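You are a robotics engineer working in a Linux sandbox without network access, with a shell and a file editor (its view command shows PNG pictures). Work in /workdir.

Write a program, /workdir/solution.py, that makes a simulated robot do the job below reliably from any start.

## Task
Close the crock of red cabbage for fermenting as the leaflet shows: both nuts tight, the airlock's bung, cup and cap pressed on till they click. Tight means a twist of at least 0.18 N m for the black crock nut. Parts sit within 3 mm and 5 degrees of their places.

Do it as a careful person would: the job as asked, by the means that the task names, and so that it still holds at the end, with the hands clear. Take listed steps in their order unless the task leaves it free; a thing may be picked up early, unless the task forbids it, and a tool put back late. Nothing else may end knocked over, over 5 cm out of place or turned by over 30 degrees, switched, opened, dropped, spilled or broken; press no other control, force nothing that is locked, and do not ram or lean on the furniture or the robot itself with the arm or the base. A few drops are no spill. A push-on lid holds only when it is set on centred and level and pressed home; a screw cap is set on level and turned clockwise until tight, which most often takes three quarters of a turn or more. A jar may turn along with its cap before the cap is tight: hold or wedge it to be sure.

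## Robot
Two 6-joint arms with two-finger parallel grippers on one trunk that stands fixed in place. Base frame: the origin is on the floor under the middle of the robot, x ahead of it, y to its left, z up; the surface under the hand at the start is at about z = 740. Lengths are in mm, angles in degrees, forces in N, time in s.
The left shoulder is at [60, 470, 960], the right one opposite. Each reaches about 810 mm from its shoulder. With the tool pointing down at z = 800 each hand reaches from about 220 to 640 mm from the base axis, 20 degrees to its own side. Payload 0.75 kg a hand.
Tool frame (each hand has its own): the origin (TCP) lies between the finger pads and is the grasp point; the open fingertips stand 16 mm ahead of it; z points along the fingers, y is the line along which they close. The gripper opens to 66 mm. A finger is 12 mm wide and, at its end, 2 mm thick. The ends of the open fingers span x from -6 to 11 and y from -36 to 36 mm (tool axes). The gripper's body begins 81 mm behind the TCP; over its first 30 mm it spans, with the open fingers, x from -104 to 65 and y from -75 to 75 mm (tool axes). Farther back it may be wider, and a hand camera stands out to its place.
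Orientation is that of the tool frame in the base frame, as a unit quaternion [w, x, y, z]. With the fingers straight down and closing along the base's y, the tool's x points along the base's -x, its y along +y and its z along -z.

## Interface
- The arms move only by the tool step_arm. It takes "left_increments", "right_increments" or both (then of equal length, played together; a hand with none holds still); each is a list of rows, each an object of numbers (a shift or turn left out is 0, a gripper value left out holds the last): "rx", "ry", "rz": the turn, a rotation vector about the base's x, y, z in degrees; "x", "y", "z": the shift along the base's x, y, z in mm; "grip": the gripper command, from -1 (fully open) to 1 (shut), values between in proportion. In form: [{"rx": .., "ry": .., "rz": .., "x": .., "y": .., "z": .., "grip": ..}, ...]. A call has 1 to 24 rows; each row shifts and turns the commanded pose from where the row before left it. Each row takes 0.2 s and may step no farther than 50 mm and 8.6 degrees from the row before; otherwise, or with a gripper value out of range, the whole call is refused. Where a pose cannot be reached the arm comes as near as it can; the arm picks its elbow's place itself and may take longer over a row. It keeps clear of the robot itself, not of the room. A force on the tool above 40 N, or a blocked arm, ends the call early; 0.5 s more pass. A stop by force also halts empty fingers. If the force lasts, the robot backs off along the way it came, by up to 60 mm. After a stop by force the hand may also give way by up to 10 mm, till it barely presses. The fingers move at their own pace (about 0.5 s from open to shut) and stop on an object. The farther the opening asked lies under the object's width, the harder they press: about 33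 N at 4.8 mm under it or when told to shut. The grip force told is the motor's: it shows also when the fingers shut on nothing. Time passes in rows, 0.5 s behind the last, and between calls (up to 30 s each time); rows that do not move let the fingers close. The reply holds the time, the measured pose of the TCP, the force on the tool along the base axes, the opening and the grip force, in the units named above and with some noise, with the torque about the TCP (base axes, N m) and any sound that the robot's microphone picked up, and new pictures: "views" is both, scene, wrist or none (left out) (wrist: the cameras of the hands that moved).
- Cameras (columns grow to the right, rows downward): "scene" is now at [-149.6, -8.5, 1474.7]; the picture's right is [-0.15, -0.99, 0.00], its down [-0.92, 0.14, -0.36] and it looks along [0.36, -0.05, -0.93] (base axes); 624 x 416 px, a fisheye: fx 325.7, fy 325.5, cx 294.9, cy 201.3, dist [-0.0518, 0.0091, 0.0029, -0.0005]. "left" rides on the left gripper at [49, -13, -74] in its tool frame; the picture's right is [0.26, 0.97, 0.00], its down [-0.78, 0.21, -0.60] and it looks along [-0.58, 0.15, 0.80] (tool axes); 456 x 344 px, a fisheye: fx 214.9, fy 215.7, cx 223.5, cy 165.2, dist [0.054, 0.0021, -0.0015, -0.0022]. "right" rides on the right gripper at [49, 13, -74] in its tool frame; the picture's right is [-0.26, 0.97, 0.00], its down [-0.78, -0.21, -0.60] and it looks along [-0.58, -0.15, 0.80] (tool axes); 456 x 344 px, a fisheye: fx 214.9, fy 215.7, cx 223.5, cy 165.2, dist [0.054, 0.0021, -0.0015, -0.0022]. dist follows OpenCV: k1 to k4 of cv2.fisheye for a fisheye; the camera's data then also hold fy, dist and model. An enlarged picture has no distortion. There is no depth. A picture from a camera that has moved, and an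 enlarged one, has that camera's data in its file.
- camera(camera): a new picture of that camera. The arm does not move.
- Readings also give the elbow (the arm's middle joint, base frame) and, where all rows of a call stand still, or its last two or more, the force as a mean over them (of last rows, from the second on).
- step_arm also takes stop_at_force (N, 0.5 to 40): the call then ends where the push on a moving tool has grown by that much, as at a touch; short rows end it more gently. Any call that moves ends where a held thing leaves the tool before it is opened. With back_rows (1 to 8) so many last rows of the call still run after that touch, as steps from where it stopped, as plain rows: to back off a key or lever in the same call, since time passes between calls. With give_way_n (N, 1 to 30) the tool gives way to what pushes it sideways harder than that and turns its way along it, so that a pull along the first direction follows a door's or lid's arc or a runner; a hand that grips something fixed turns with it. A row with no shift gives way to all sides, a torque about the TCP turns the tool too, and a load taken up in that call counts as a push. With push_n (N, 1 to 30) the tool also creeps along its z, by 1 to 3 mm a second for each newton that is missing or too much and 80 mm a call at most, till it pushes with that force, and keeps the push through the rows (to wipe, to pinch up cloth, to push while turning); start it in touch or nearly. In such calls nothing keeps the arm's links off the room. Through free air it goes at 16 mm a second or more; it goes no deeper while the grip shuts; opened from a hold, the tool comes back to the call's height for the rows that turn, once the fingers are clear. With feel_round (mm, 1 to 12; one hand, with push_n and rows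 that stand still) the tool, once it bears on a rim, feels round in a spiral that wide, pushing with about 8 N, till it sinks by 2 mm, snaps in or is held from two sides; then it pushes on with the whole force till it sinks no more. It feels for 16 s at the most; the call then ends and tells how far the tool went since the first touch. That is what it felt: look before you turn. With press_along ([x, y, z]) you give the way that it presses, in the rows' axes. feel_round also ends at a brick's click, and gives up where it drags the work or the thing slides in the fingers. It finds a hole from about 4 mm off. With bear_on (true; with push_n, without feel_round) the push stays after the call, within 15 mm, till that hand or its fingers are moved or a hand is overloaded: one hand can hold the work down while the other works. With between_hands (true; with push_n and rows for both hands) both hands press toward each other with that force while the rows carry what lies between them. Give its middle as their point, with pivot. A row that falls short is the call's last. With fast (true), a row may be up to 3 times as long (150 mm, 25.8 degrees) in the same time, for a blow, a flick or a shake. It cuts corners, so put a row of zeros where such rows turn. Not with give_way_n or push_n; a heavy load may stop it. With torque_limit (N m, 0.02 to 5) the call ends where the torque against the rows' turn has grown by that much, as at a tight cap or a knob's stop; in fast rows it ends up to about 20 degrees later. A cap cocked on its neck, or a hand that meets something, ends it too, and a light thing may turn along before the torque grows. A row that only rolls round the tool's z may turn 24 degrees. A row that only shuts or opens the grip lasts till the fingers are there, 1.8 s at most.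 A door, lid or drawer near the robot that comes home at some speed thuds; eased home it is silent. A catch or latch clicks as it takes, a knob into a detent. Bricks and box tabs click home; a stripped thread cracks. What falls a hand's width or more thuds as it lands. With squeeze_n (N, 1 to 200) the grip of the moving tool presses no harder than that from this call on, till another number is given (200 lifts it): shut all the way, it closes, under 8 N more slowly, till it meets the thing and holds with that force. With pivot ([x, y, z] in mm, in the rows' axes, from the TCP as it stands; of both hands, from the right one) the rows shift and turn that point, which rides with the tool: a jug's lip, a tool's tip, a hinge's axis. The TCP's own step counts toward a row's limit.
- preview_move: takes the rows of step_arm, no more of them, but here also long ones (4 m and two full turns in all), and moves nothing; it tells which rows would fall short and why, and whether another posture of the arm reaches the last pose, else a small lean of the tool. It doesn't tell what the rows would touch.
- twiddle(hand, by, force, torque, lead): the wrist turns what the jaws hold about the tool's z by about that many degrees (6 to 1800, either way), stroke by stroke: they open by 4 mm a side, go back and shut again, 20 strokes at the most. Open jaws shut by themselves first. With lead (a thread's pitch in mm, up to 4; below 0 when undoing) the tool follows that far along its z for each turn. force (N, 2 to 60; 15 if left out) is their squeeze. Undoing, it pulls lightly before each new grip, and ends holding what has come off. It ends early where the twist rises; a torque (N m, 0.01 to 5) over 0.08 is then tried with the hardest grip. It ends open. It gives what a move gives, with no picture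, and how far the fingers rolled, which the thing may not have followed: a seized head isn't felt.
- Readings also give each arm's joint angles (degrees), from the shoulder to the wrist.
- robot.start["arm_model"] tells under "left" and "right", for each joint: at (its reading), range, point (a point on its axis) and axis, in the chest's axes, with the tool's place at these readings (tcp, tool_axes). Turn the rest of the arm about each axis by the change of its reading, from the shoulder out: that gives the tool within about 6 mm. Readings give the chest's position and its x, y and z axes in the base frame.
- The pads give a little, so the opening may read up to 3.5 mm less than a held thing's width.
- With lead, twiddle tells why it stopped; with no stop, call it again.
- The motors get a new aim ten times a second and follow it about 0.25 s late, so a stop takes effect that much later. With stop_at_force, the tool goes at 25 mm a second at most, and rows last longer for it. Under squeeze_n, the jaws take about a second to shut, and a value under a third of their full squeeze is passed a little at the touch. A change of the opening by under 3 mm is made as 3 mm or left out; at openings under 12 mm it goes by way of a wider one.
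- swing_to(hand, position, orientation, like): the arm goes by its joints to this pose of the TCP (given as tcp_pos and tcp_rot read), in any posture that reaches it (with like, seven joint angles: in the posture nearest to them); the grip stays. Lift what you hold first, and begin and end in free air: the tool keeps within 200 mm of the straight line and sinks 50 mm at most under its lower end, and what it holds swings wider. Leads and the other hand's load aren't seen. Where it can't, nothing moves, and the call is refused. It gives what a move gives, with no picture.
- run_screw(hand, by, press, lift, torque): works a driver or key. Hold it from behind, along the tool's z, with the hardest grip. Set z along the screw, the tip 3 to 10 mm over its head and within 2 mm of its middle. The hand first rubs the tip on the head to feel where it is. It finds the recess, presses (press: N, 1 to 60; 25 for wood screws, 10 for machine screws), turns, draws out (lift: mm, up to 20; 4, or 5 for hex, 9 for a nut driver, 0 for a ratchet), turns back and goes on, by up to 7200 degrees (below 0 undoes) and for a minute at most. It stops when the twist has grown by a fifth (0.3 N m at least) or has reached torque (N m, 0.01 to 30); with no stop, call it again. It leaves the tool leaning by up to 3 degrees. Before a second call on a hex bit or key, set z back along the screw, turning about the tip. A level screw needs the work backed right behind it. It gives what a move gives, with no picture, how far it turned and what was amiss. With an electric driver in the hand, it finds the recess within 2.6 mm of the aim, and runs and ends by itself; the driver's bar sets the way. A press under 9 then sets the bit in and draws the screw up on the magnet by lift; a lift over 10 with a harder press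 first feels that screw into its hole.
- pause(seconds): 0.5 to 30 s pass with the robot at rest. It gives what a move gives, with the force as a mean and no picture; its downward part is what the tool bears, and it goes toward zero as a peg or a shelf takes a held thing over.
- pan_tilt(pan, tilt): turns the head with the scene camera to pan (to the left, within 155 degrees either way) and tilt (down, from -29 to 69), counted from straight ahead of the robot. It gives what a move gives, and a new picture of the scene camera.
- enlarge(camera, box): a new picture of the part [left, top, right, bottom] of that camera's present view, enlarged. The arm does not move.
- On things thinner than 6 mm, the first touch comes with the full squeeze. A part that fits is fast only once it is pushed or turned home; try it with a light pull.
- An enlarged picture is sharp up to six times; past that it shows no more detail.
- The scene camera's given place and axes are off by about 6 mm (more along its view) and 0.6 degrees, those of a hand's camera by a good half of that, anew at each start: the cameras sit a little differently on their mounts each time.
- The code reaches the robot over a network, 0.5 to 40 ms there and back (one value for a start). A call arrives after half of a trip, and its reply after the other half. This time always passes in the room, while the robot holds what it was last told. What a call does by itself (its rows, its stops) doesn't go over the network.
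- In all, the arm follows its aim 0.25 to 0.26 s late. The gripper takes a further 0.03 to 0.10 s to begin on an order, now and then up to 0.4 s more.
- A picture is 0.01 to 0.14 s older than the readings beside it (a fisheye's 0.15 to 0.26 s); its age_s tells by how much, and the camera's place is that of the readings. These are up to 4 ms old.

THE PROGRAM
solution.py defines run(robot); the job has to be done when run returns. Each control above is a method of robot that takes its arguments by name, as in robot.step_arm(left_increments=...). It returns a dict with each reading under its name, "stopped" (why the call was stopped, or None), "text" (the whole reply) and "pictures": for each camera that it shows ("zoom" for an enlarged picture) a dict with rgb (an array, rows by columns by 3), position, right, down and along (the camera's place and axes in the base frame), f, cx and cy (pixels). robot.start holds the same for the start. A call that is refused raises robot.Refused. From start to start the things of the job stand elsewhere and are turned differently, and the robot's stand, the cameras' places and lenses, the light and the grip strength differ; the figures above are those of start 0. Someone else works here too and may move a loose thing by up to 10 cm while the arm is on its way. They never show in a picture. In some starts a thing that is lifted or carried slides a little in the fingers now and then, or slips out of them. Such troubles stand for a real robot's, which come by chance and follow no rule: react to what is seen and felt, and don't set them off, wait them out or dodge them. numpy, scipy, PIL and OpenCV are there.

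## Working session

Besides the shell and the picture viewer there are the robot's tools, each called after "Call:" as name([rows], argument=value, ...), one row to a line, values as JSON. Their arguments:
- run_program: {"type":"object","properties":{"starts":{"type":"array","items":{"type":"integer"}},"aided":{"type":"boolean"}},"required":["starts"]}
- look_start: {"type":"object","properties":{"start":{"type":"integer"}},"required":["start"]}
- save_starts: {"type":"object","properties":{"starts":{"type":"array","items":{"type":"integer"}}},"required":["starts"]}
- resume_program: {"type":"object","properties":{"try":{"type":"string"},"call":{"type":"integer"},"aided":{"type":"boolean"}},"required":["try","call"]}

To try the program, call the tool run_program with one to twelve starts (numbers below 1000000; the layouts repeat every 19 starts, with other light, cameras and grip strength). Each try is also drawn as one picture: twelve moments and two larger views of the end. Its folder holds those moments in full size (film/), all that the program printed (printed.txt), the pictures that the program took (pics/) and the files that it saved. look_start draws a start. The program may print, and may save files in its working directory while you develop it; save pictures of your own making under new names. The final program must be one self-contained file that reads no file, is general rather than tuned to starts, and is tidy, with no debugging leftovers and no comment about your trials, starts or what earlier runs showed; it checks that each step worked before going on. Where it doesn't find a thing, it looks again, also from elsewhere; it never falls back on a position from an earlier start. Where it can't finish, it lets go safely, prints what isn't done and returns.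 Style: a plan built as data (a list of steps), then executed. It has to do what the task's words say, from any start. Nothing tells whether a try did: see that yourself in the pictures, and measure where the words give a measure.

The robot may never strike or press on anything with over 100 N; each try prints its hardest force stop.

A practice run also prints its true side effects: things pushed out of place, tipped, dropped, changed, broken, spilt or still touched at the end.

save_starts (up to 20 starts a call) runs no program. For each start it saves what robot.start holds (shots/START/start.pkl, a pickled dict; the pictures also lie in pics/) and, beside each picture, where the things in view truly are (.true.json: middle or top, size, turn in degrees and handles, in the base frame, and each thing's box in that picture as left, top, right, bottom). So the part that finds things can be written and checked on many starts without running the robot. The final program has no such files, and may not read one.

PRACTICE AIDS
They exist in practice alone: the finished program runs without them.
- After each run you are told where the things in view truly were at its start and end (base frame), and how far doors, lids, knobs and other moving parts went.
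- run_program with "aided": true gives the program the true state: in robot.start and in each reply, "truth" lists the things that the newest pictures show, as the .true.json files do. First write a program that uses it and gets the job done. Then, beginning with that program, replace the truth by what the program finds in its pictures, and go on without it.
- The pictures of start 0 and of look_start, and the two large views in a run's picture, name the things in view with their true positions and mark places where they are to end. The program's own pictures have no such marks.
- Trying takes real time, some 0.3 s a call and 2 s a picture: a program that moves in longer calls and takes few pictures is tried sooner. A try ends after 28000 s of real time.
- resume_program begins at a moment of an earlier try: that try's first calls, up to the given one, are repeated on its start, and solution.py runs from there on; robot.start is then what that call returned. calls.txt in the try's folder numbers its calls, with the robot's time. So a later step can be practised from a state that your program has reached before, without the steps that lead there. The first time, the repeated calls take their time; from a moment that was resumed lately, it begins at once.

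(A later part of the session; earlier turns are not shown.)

```bash
cd /workdir && wc -l parts/*.py && cat parts/h_work.py parts/z_run.py
```

```text
  153 parts/a_geom.py
  210 parts/b_shapes.py
  183 parts/c_vision.py
  179 parts/d_belief.py
  260 parts/e_sight.py
  278 parts/f_arm.py
  134 parts/g_choose.py
  112 parts/g_wind.py
  374 parts/h_work.py
   15 parts/z_run.py
 1898 total
# ---------------------------------------------------------------- The job

# The thing goes onto another, to a seat in that one's frame, where it has some play. The heights count from the seat:
# at `entry` it begins to go in; it is let go at `drop`, or else lowered till it bears, which is at `stop` before it is
# turned or pressed. A nut is first run down to `gap` only: alone, it would lever the lid up on the other side.
Step = namedtuple('Step', 'action thing onto seat entry drop stop gap play', defaults=(0, 0, 0, 0, 0.4))
OFFSETS = np.mgrid[-3:3.1:0.25, -3:3.1:0.25].reshape(2, -1).T
LEFT_STUD, RIGHT_STUD = shift(STUD, 0, 118.8), shift(-STUD, 0, 118.8)
PLAN = [
    Step('lay', 'press', 'crock', shift(z=55), entry=52, drop=2.5, play=2),
    Step('lay', 'weight', 'press', shift(z=5.07), entry=37, drop=11, play=1),
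    Step('lay', 'gasket', 'crock', shift(z=100.1), entry=7, drop=7, play=1.3),
    Step('lay', 'lid', 'crock', shift(z=108.8), entry=23.9),
    Step('screw_on', 'left nut', 'crock', LEFT_STUD, entry=13.9, stop=6.5, gap=3.5),
    Step('screw_on', 'right nut', 'crock', RIGHT_STUD, entry=13.9, stop=6.5, gap=1.5),
    Step('tighten', 'left nut', 'crock', LEFT_STUD),
    Step('tighten', 'right nut', 'crock', RIGHT_STUD),
    Step('tighten', 'left nut', 'crock', LEFT_STUD),
    Step('press_home', 'bung', 'lid', shift(z=15.4), entry=13.1, stop=8),
    Step('press_home', 'cup', 'bung', shift(z=8), entry=16, stop=6),
    Step('lay', 'float', 'cup', shift(z=29), entry=33, drop=12, play=1),
    Step('press_home', 'cap', 'cup', shift(z=52), entry=10, stop=3),
]


# Where a hand looks from: back and to its own side of the table's middle, height, azimuth to that side, and lean.
VIEWS = ((175, 150, 1010, -40, 15), (155, 60, 960, -75, 25), (195, 40, 930, -10, 10), (85, 130, 940, -40, -10),
         (230, 170, 1010, -10, 25), (130, 220, 1000, -20, 10))


class Job:
    def __init__(self, robot):
        self.robot, self.sight = robot, Sight(robot)
        self.things = self.sight.things
        self.arms = {side: Arm(self.sight, side) for side in SIDES}
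        self.seat = self.offset = self.origin = self.winder = None

    def parts(self, step):
        return self.things[step.thing], self.things[step.onto]

    # Finding things

    def begin(self):
        """Finds everything, and learns how the arms and cameras lie from their readings."""
        self.park()
        self.sight.cameras['scene'].local = camera_pose(self.sight.ask('pan_tilt', pan=0, tilt=48)['pictures']['scene'])
        self.survey()
        self.require(self.things['crock'])
        for arm in self.arms.values():
            for width in (24, OPEN):
                arm.open(width)
                self.sight.see_fingers(arm.side)
            self.calibrate(arm)

    def view_from(self, arm, back, aside, height, azimuth, lean):
        (x, y), sign = self.sight.table.mean(0), SIDES[arm.side]
        arm.travel(arm.within_reach(shift(x - back, y + sign * aside, height) @ pointing(sign * azimuth, lean)), 20)

    def calibrate(self, arm):
        views = 0
        for view in VIEWS[:4]:
            self.view_from(arm, *view)
            views += self.sight.see_table(arm.side)
        arm.park()
        if views < 2:
            raise Trouble('the %s camera does not make out the table' % arm.side)

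    def require(self, thing):
        """What the head has not found is looked for with the cameras of the free hands."""
        for arm in self.arms.values():
            for view in () if arm.held else VIEWS:
                if not thing.known:
                    self.view_from(arm, *view)
                    self.sight.find(thing, *self.sight.overview(arm.side))
            arm.park()
        if not thing.known:
            raise Trouble('the %s is not found' % thing.name)

    def park(self):
        if self.winder:
            self.winder.arm.rise(50)
        self.winder = None
        for arm in self.arms.values():
            arm.park()

    def survey(self):
        """With the arms out of the way, checks where everything is, and looks for what isn't there."""
        self.park()
        sight = self.sight
        pic, colours = sight.overview()
        for thing in self.things.values():
            if thing.name == 'stand':
                if not thing.known:
                    thing.local, thing.known = self.things['leaflet'].T, self.things['leaflet'].known
            elif thing.parent is None and not (thing.known and (
                    sight.observe(pic, 'scene', thing, ON_TABLE, thing.stack) > GOOD_FIT
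                    or sight.look('scene', thing, ON_TABLE, thing.stack) > GOOD_FIT)):
                sight.find(thing, pic, colours)
        crock = self.things['crock']
        if crock.known:
            sight.inspect(crock)
            if crock.T[1, 0] < 0:
                crock.spin(180)

    # Taking things up and putting them down

    def fetch(self, step):
        """Gives the arm that holds the thing in a way fit for the step."""
        thing, onto = self.parts(step)
        for _ in range(7):
            self.survey()
            self.require(onto.root)
            self.require(thing)
            for arm in self.arms.values():
                if arm.held is thing:
                    return arm
            goal = shift(z=step.drop) @ onto.T @ step.seat
            way = Chooser(self.sight, thing, goal, step.entry - step.drop + 12).best()
            arm = self.arms[way.side]
            self.pick(arm, way.thing, way.grasp)
            if way.goal is goal:
                return arm
            self.set_down(arm, way.goal)
        raise Trouble('no hold on the %s fits' % thing.name)

    def pick(self, arm, thing, grasp):
        grip, sight = thing.kind.grip, self.sight
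        thing.tried.append((arm.side, thing.T @ grasp))
        arm.open(opening(grip))
        arm.travel(arm.within_reach(shift(z=55) @ thing.T @ grasp))
        sight.expect(arm.side, thing)
        arm.move(arm.within_reach(shift(z=50) @ thing.T @ grasp), 5)
        arm.sink(shift(z=24) @ thing.T @ grasp)
        sight.expect(arm.side, thing)
        arm.line_up(thing.T @ grasp, 1.5)
        arm.lower(thing.T @ grasp, 6)
        sight.expect(arm.side, thing)
        arm.line_up(thing.T @ grasp, 0.8)
        arm.shut()
        print('gripped', thing.name, arm.width, arm.reply[arm.side + '_grip_force']) #DEV
        if not arm.grips(thing):
            raise Trouble('the %s is not between the fingers' % thing.name)
        if self.clicked():
            raise Trouble('the %s has clicked home in the grip' % thing.name)
        self.origin = thing.T
        arm.hold(thing)
        thing.loosen(IN_HAND)
        arm.rise(45)
        if not arm.squashes:
            sight.look(arm.side, thing, IN_HAND)

    def let_go(self, arm, onto=None, drop=0):
        """Opens the hand and draws it up. Tells whether the thing is seen to stay."""
        thing = arm.held
        arm.release()
        thing.attach(onto)
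        thing.local = shift(z=-0.8 * drop) @ thing.local
        thing.loosen((1, 1, 5, 1, 1, 1))
        if onto:
            onto.root.loosen((1.5, 1.5, 0, 0, 0, 1))
        seen = []
        for height in (25, 40):
            arm.rise(height)
            seen.append(self.sight.look(arm.side, thing, IN_HAND))
        print('laid', thing.name, difference(np.eye(4), thing.local), seen) #DEV
        return max(seen) > GOOD_FIT

    def set_down(self, arm, goal):
        T = goal @ self.best_turn(arm, goal, 30) @ inv(arm.held.local)
        arm.travel(arm.within_reach(shift(z=45) @ T))
        arm.sink(shift(z=20) @ T)
        arm.line_up(T, 2)
        arm.lower(shift(z=-8) @ T, 5)
        arm.relax()
        self.let_go(arm)

    def best_turn(self, arm, goal, lift):
        """Of the turns about its axis that leave the held thing the same at its goal, the handiest."""
        thing = arm.held
        turns = np.array([turn('z', yaw) for yaw in range(0, 360, thing.kind.period or 5)])
        poses = goal @ turns @ inv(thing.local)
        costs = posture_costs(arm.frame, poses, lift)
        if not np.isfinite(costs.min()):
            raise Trouble('with this hold on the %s, its place is out of reach' % thing.name)
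        roomy = room_costs(poses, costs, Hand(arm.width + 4), cloud_of(self.sight.known(thing)))
        return turns[(roomy if np.isfinite(roomy.min()) else costs).argmin()]

    # Setting a thing onto another

    def over(self, step, height):
        """The hand's pose that holds the thing so high over its seat."""
        thing, onto = self.parts(step)
        return onto.T @ shift(*self.offset, height) @ self.seat @ inv(thing.local)

    def check(self, arm, step):
        """Looks again where the held thing and the one that takes it are."""
        thing, onto = self.parts(step)
        if not arm.grips(thing):
            raise Trouble('the %s has slipped out of the fingers' % thing.name)
        sight, seen = self.sight, 0
        pic = sight.picture('scene', cloud_of([thing, onto.root]))
        if not arm.squashes:
            unsure = sight.look(arm.side, thing, IN_HAND) < GOOD_FIT
            sight.observe(pic, 'scene', thing, IN_HAND if unsure else None)
        root = onto.root
        for target, doubt, company in [(root, ON_TABLE, root.stack)] + [(onto, IN_HAND, ())] * (onto is not root):
            near = sight.look(arm.side, target, doubt, company)
            seen = max(seen, near, sight.observe(pic, 'scene', target, doubt if near < GOOD_FIT else None, company))
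        print('offset', difference(onto.T @ self.seat, thing.T)) #DEV
        sight.insist(onto, seen)

    def sits(self, step, height, tilt=5):
        """Whether the thing is centred and level over its seat, and no more than so high."""
        thing, onto = self.parts(step)
        T = inv(onto.T @ step.seat) @ thing.T
        turned = thing.kind.period and abs(T[1, 0]) > 0.16
        return norm(T[:2, 3]) < 3.5 and T[2, 3] < height + 3 and angle(T[:3, 2], (0, 0, 1)) < tilt and not turned

    def insert(self, step, tilt=5):
        """Fetches the thing and lowers it into its place. Gives the arm, which still holds it.

        After a miss, it aims at the offset that is likeliest to be right now that this one has proved wrong.
        """
        thing, onto = self.parts(step)
        arm, odds = self.fetch(step), np.exp(-norm(OFFSETS, axis=1) ** 2 / 2)
        goal = shift(z=step.drop) @ onto.T @ step.seat
        self.seat, self.offset = step.seat @ self.best_turn(arm, goal, step.entry - step.drop + 12), (0, 0)
        arm.travel(arm.within_reach(self.over(step, step.entry + 40)))
        for tries in range(6):
            self.check(arm, step)
            if arm.aside(self.over(step, 0)) > 4:
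                arm.move(arm.within_reach(self.over(step, step.entry + 40)), 4)
            arm.sink(self.over(step, step.entry + 18))
            self.check(arm, step)
            arm.line_up(self.over(step, 0), 1.5)
            arm.lower(self.over(step, step.entry + 7))
            self.check(arm, step)
            if arm.askew(self.over(step, 0)) < tilt / 2 + tries / 2:
                arm.line_up(self.over(step, 0), 0.5)
                if arm.lower(self.over(step, step.drop or -6), 2.5):
                    arm.relax()
                self.check(arm, step)
                if self.clicked() or self.sits(step, step.drop + step.stop, tilt):
                    return arm
                odds *= 1 - 0.9 * np.exp(-(norm(OFFSETS - (inv(onto.T) @ thing.T - step.seat)[:2, 3], axis=1) / 1.5) ** 4)
                self.offset = OFFSETS[odds.argmax()]
                print('  next aim', self.offset) #DEV
            arm.follow(arm.line(arm.T, shift(z=max(0, arm.miss(self.over(step, step.entry + 8))[2])) @ arm.T, 3))
            arm.move(arm.within_reach(self.over(step, step.entry + 40)), 4)
        raise Trouble('the %s does not go into its place' % step.thing)

    def centre(self, arm, step):
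        """Leads the held thing over the crock's axis, and with it what has play or gives beneath it."""
        for _ in range(2):
            aside = (self.things['crock'].T - arm.held.T)[:2, 3]
            print('  centre', aside) #DEV
            if norm(aside) < 1:
                break
            arm.line_up(shift(*aside) @ arm.T, 0.4)
            self.check(arm, step)

    def leave(self, arm, step):
        """Lets go, and sees that the thing sits. In doubt it looks again from the head, there and all over the table."""
        thing, onto = self.parts(step)
        seat = shift(z=step.stop) @ self.seat
        if not (self.let_go(arm, onto, step.drop) and self.sits(step, step.stop)):
            self.park()
            thing.put(seat, (3, 3, 3, 3, 3, 3), onto)
            if self.sight.inspect(onto.root)[thing] < GOOD_FIT and not self.sight.find(thing, *self.sight.overview()):
                thing.put(seat, IN_HAND, onto)
                thing.known = True
            if not self.sits(step, step.stop):
                thing.attach(None)
                raise Trouble('the %s does not sit in its place' % thing.name)
        thing.put(seat, (step.play, step.play, 0.3, 0.3, 0.3, 0.3), onto)
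        onto.root.loosen((1, 1, 0, 0, 0, 2))

    # The actions of the plan

    def lay(self, step):
        arm = self.insert(step)
        if step.thing in ('press', 'weight'):
            self.centre(arm, step)
        self.leave(arm, step)

    def screw_on(self, step):
        thing, onto = self.parts(step)
        if thing.parent is not onto:
            self.lay(step)
        self.wind(step).run_down(step.gap)

    def tighten(self, step):
        self.wind(step).tighten()

    def wind(self, step):
        """Gives a winder whose hand is ready at the step's nut."""
        if not (self.winder and self.winder.nut.name == step.thing):
            self.survey()
            self.winder = Winder(self.sight, self.arms.values(), self.things[step.thing], step.seat)
            print('winder', self.winder.arm.side, self.winder.lean, self.winder.half) #DEV
            self.winder.approach()
        return self.winder

    def clicked(self):
        return [sound for sound in self.sight.sounds if sound in ('snap', 'click', 'pop')][-1:] in (['snap'], ['click'])

    def press_home(self, step):
        thing, onto = self.parts(step)
        if not self.clicked():
            arm = self.insert(step, 3.5)
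            arm.press(self.over(step, 0), self.clicked)
            if self.clicked() and thing.name == 'cap':
                self.things['bung'].loosen((0, 0, 0, 2, 2, 0))
                self.check(arm, step)
                self.centre(arm, step)
                arm.relax()
            if self.let_go(arm, onto) and thing.name != 'cup' and self.sits(step, step.stop, 10):
                if not (self.clicked() and self.sits(step, 0, 2.5)):
                    self.tamp(arm, thing)
        if not self.clicked():
            thing.attach(None)
            raise Trouble('the %s has not clicked' % step.thing)
        thing.put(step.seat, (0.3, 0.3, 0.3, 0.8, 0.8, 0.1), onto)

    def tamp(self, arm, thing):
        """Presses on a thing that sits askew or too high, with the fingertips on its high side."""
        high = -unit((thing.T[:3, 2] - thing.parent.T[:3, 2])[:2])
        top = carry(thing.T, 2 * thing.middle) + np.r_[11 * high, 0]
        T = pose(arm.T[:3, :3], top) @ shift(-3, 0, -16)
        arm.open(0)
        arm.move(shift(z=25) @ T)
        arm.sink(shift(z=10) @ T)
        arm.line_up(T, 1)
        arm.lower(shift(z=-8) @ T)
        arm.press(T, self.clicked)
        arm.rise(40)

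    # Carrying out the plan

    def carry_out(self, step):
        self.sight.sounds.clear()
        self.persist(lambda: getattr(self, step.action)(step))

    def persist(self, action):
        for tries in range(7):
            self.sight.enough = max(0.15, 0.3 - 0.05 * tries)
            try:
                if tries:
                    self.recover(afresh=tries % 2 == 0)
                return action()
            except Trouble as trouble:
                print('Trouble:', trouble)
        raise Trouble('too many tries')

    def recover(self, afresh):
        """Draws the hands back. To begin afresh, it puts what they still hold back where it came from."""
        self.winder = None
        for arm in self.arms.values():
            thing = arm.held
            if not thing or self.clicked() or not arm.grips(thing):
                arm.release()
                if thing:
                    thing.attach(None)
                    thing.known = self.clicked()
            if arm.T[2, 3] < 1000:
                arm.rise(50)
            if arm.held and afresh:
                self.set_down(arm, self.origin)

    def withdraw(self):
        self.recover(afresh=True)
        self.park()


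def run(robot):
    job, to_do = Job(robot), list(PLAN)
    try:
        job.persist(job.begin)
        while to_do:
            job.carry_out(to_do[0])
            to_do.pop(0)
    except Trouble as trouble:
        print('Giving up:', trouble)
    try:
        job.persist(job.withdraw)
    except Trouble:
        print('Not done: take the hands clear')
    for step in to_do:
        print('Not done:', step.action.replace('_', ' '), 'the', step.thing)
```

```bash
cd /workdir && cat parts/f_arm.py
```

```text
# ---------------------------------------------------------------- Keeping clear

class Hand:
    """The hand's bulk at an opening, with what it holds. All but the fingertips keep a wider berth."""

    def __init__(self, width, held=None):
        self.blocks = fingers(width) + HAND_BODY
        berth = [0, 2, 6] * 2 + [8] * len(HAND_BODY)
        if held is not None:
            low, high = held.cloud.min(0), held.cloud.max(0)
            self.blocks.append(Block(carry(held.local, list(product(*zip(low, high))))))
            berth.append(0)
        self.planes = np.concatenate([block.planes - [0, 0, 0, gap] for block, gap in zip(self.blocks, berth)])
        self.firsts = np.cumsum([0] + [len(block.planes) for block in self.blocks[:-1]])
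        self.corners = np.concatenate([block.v for block in self.blocks])
        self.berth = np.repeat(berth, 8)

    def room(self, T, cloud):
        """The least gap to the table, the robot's deck and the points of the cloud."""
        corners = carry(T, self.corners)
        gap = (np.minimum(corners[:, 2] - TABLE, ROBOT_DECK.distance(corners) - 6) - self.berth).min()
        X = carry(inv(T), cloud[((cloud > corners.min(0) - 40) & (cloud < corners.max(0) + 40)).all(1)])
        if len(X):
            gap = min(gap, np.maximum.reduceat(self.planes[:, :3] @ X.T + self.planes[:, 3:], self.firsts).min())
        return gap


def cloud_of(things):
    return np.concatenate([carry(thing.T, thing.cloud) for thing in things] + [np.zeros((0, 3))])


# ---------------------------------------------------------------- Moving an arm

class Arm:
    """Moves one hand to true poses. The aim (the command, as joint angles) allows for droop and friction."""
    FRICTION = np.array([0.12, 1.05, 0.3, 0.12, 0.12, 0.12])
    SCATTER = np.array([0.04, 0.3, 0.5, 0.15, 0.3, 0.15])
    SOFTNESS = np.array([0.45, 0.34, 0.16, 1.6, 0.9, 4])
    REACH = 585

    def __init__(self, sight, side):
        self.sight, self.side, self.frame, self.reply = sight, side, sight.hands[side], sight.robot.start
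        self.robot = sight.robot #DEV
        self.aim, self.droop, self.held = self.q, np.array([0, 0.5, 0.2, 0, 0, 0]), None
        self.home = shift(270, 490 * SIDES[side], 1070) @ pointing(0, 10)

    @property
    def q(self):
        return joints(self.side, self.frame.read)

    @property
    def T(self):
        return self.frame.T

    @property
    def rates(self):
        """How the held thing's foot, or else the tool, moves with each joint."""
        return rates(self.frame.chain(self.frame.read), (self.held or self).T[:3, 3])

    @property
    def width(self):
        return self.sight.widths[self.side]

    def joints_for(self, T):
        return np.clip(joints(self.side, self.frame.reading_for(T)), *STOPS)

    @property
    def parked(self):
        return norm(difference(self.T, self.home)[:3]) < 40

    @property
    def push(self):
        return self.reply[self.side + '_force'][2]

    def send(self, rows, **options):
        for first in range(0, len(rows), 24):
            self.reply = self.sight.ask('step_arm', **{self.side + '_increments': rows[first:first + 24]}, **options)
            if self.reply['stopped'] or 'out of reach' in self.reply['text']:
                self.aim = self.q
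                raise Trouble('the %s arm was stopped: %s' % (self.side, self.reply['stopped'] or 'out of reach'))

    def aim_at(self, aims, rest=1):
        """Leads the command through these joint angles."""
        poses, rows = [forward(self.side, aim) for aim in [self.aim, *aims]], []
        for A, B in zip(poses, poses[1:]):
            d = difference(A, B)
            count = int(max(norm(d[:3]) / 40, norm(d[3:]) / 8)) + 1
            rows += [dict(zip(('x', 'y', 'z', 'rx', 'ry', 'rz'), map(float, d / count)))] * count
        self.send(rows + [{'x': 0}] * rest)
        self.aim = aims[-1]

    def follow(self, path, rest=1):
        """Runs through these joint angles in free air."""
        aims, last = [], self.q
        lead = np.clip(self.aim + self.droop - last, -self.FRICTION, self.FRICTION)
        for q in path:
            moves = np.abs(q - last) > self.SCATTER
            lead = np.where(moves, self.FRICTION * np.sign(q - last), lead)
            aims += [q + lead] if aims else [last + lead, q + lead]
            last = np.where(moves, q, last)
        self.aim_at(list(aims - self.droop), rest=rest)
        lead = self.aim + self.droop - self.q
        self.droop = np.clip(self.droop - lead + np.clip(lead, -self.FRICTION, self.FRICTION), -2.5, 2.5)

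    def swing(self, aim):
        T, mirror = forward(self.side, aim), -SIDES[self.side]
        like = np.insert(aim * [mirror, 1, 1, mirror, 1, mirror], 2, 0)
        self.sight.ask('swing_to', hand=self.side, position=T[:3, 3].tolist(), like=like.tolist(),
                       orientation=np.roll(Rotation.from_matrix(T[:3, :3]).as_quat(), 1).tolist())
        self.aim = aim

    def anchor(self):
        """Makes sure that the robot's command is the aim: an error in it would swing round with every roll."""
        try:
            self.swing(np.clip(self.aim, *STOPS))
        except Trouble:
            self.swing(joints(self.side, self.home))

    def miss(self, T):
        """The shift and turn from the hand's pose to T, at the foot of what it holds."""
        foot = np.eye(4) if self.held is None else self.held.local
        return difference(self.T @ foot, T @ foot)

    def aside(self, T):
        return norm(self.miss(T)[[0, 1, 5]])

    def askew(self, T):
        return norm(self.miss(T)[3:5])

    def mend(self, T, height=False):
        """Joint steps that bring the hand over T, or to its height too. The shoulder rests, as it would stick."""
        J = self.rates
        weighed = J.T * [1, 1, 0.5 * height, 0.5, 0.5, 2]
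        sloth = np.diag([0.1, 1e4, 0.1 if height else 1e4, 0.1, 0.1, 0.1])
        return np.linalg.solve(weighed @ J + sloth, weighed @ self.miss(T))

    def steer(self, T, down=0., gain=0.6, rest=0):
        """Leads the command so far down, and by a share of what the hand lies aside of T."""
        self.aim_at([self.aim + gain * self.mend(T) + self.joints_for(shift(z=-down) @ self.T) - self.q], rest=rest)
        if VERBOSE > 1: print('  steer', self.robot.n, -self.miss(T), self.q[1:3], self.reply[self.side + '_force']) #DEV

    def line_up(self, T, tolerance):
        for _ in range(7):
            if self.aside(T) < tolerance:
                break
            self.steer(T)

    def lower(self, T, pace=3., force=7.):
        """Goes straight down to T; tells whether it bears on something before."""
        heights, pushes = [-self.miss(T)[2]], []
        for _ in range(int(max(heights[0], 0) / pace) + 12):
            if heights[-1] < 1:
                break
            self.steer(T, np.clip(0.7 * heights[-1], 1, pace))
            heights.append(-self.miss(T)[2])
            pushes.append(self.push)
            if len(pushes) > 2 and np.mean(pushes[-2:]) > force and heights[-3] - heights[-1] < 0.6 * pace:
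                return True
        return False

    def relax(self):
        self.aim_at([self.q - self.droop])

    def press(self, T, done):
        """Pushes straight down ever harder, keeping over T, until a little after it is done or the push is firm."""
        pushes, more = [0, 0], 3
        while more and len(pushes) < 36 and np.mean(pushes[-2:]) < 32:
            if done() and norm(self.reply[self.side + '_force']) > 27:
                break
            more -= done()
            try:
                self.aim_at([self.aim - 2 * self.SOFTNESS * np.degrees(self.rates[2]) / 1000 + 0.7 * self.mend(T)], rest=0)
            except Trouble:
                break
            pushes.append(self.push)
            print('  press', self.robot.n, -self.miss(T), self.reply[self.side + '_force'], self.width) #DEV
        self.relax()

    def line(self, A, B, pace):
        d = difference(A, B)
        count = int(max(norm(d[:3]) / pace, norm(d[3:]) / 5)) + 1
        return [self.joints_for(between(A, B, (k + 1) / count)) for k in range(count)]

    def move(self, T, tolerance=3, pace=12):
        """Goes straight to T, and corrects until it is there."""
        for _ in range(6):
            self.follow(self.line(self.T, T, pace))
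            miss = difference(self.T, T)
            if norm(miss[:3] * [1, 1, 0.6]) < tolerance and norm(miss[3:]) < tolerance:
                break
        return miss

    def sink(self, T):
        """Comes down to T in one go, which leaves the joints' slack taken up for going on down."""
        self.follow(self.line(self.T, T, 6))

    def rise(self, height, tolerance=8):
        self.move(self.within_reach(shift(z=height) @ self.T), tolerance, 8)

    def within_reach(self, T):
        wrist = T[:3, 3] - 200 * T[:3, 2] - shoulder(self.side)
        excess = max(0, norm(wrist[:2]) - np.sqrt(max(self.REACH ** 2 - wrist[2] ** 2, 0)))
        return shift(*-excess * unit(wrist[:2])) @ T

    def ascent(self, T, height, room):
        """The corners of a way up from T to the height. It first steps out from under what would be in the way."""
        def corners(aside):
            out = self.within_reach(shift(*aside) @ T)
            return [T, out, self.within_reach(shift(z=max(0, height - T[2, 3])) @ out)]

        def least_room(way):
            return min(room(between(A, B, share)) for A, B in zip(way, way[1:])
                       for share in np.linspace(1, 0, int(norm(difference(A, B)[:3]) / 15) + 1, endpoint=False))
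        need, best = min(12, room(T)) - 2, None
        for aside in [(0, 0)] + [far * way[:2] for far in (25, 50, 90) for way in np.roll(circle(8), 4, 0)]:
            gap = least_room(corners(aside))
            best = max(best or (gap, 0, 0), (gap, *aside))
            if gap > need:
                break
        return corners(best[1:])

    def travel(self, T, tolerance=6):
        """Goes up, across and down to T, as low as is clear of all things."""
        self.anchor()
        room = partial(Hand(self.width, self.held).room, cloud=cloud_of(self.sight.known(self.held)))
        need = np.clip(min(room(self.T), room(T)) + 4, 12, 25)
        for height in range(760, 1200, 30):
            up, down = self.ascent(self.T, height, room), self.ascent(T, height, room)[::-1]
            qa, qb = self.joints_for(up[-1]), self.joints_for(down[0])
            count = int(max(np.abs(qb - qa).max() / 4, norm(difference(up[-1], down[0])[:3]) / 22)) + 1
            across = qa + (qb - qa) * (0.5 - 0.5 * np.cos(np.linspace(0, np.pi, count + 1)[1:, None]))
            if all(room(self.frame.true(forward(self.side, q))) > need for q in across):
                break
        rising, falling = [[q for A, B in zip(way, way[1:]) for q in self.line(A, B, 15)] for way in (up, down)]
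        self.follow(rising + list(across) + falling, rest=2)
        miss = difference(self.T, T)
        if norm(miss[:3]) > tolerance:
            miss = self.move(T, tolerance)
        if norm(miss[:3]) > 20:
            raise Trouble('the %s hand falls short by %.0f mm' % (self.side, norm(miss[:3])))

    def grips(self, thing):
        return -4 < thing.kind.grip.width - self.width < thing.kind.grip.give

    @property
    def squashes(self):
        """Whether the held thing is pressed out of the shape by which it is known."""
        return self.held.kind.grip.soft and self.width < self.held.kind.grip.width - 3.5

    def hold(self, thing):
        self.held, self.frame.load = thing, thing.kind.mass if thing else 0
        self.frame.absorb(0)
        if thing:
            thing.attach(self.frame)

    def open(self, width):
        """Out of a hold it opens by steps, as a quick opening would kick the thing."""
        steps = np.arange(self.width - 3, min(width, max(self.width, self.held.kind.grip.width if self.held else 0) + 6), 4)
        widths = [*steps, width] if self.reply[self.side + '_grip_force'] > 2 else [width]
        self.send([row for width in widths for row in ({'grip': float(np.clip(1 - width / 33, -1, 1))}, {'x': 0})])

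    def release(self):
        """Opens as wide as there is room for; on the wall of a ring, only a little."""
        cloud, widths = cloud_of(self.sight.known(self.held)), np.minimum(self.width + np.array([30, 22, 16, 12]), OPEN)
        if self.held and self.held.kind.grip.offset:
            self.open(self.held.kind.grip.width + 5.5)
        else:
            self.open(next((width for width in widths if Hand(width).room(self.T, cloud) > 2), self.width + 9))
        self.hold(None)

    def shut(self, squeeze=200):
        self.send([{'grip': 1}] + [{'x': 0}] * 3, squeeze_n=squeeze)

    def park(self):
        if not self.parked:
            self.travel(self.home, 20)
```

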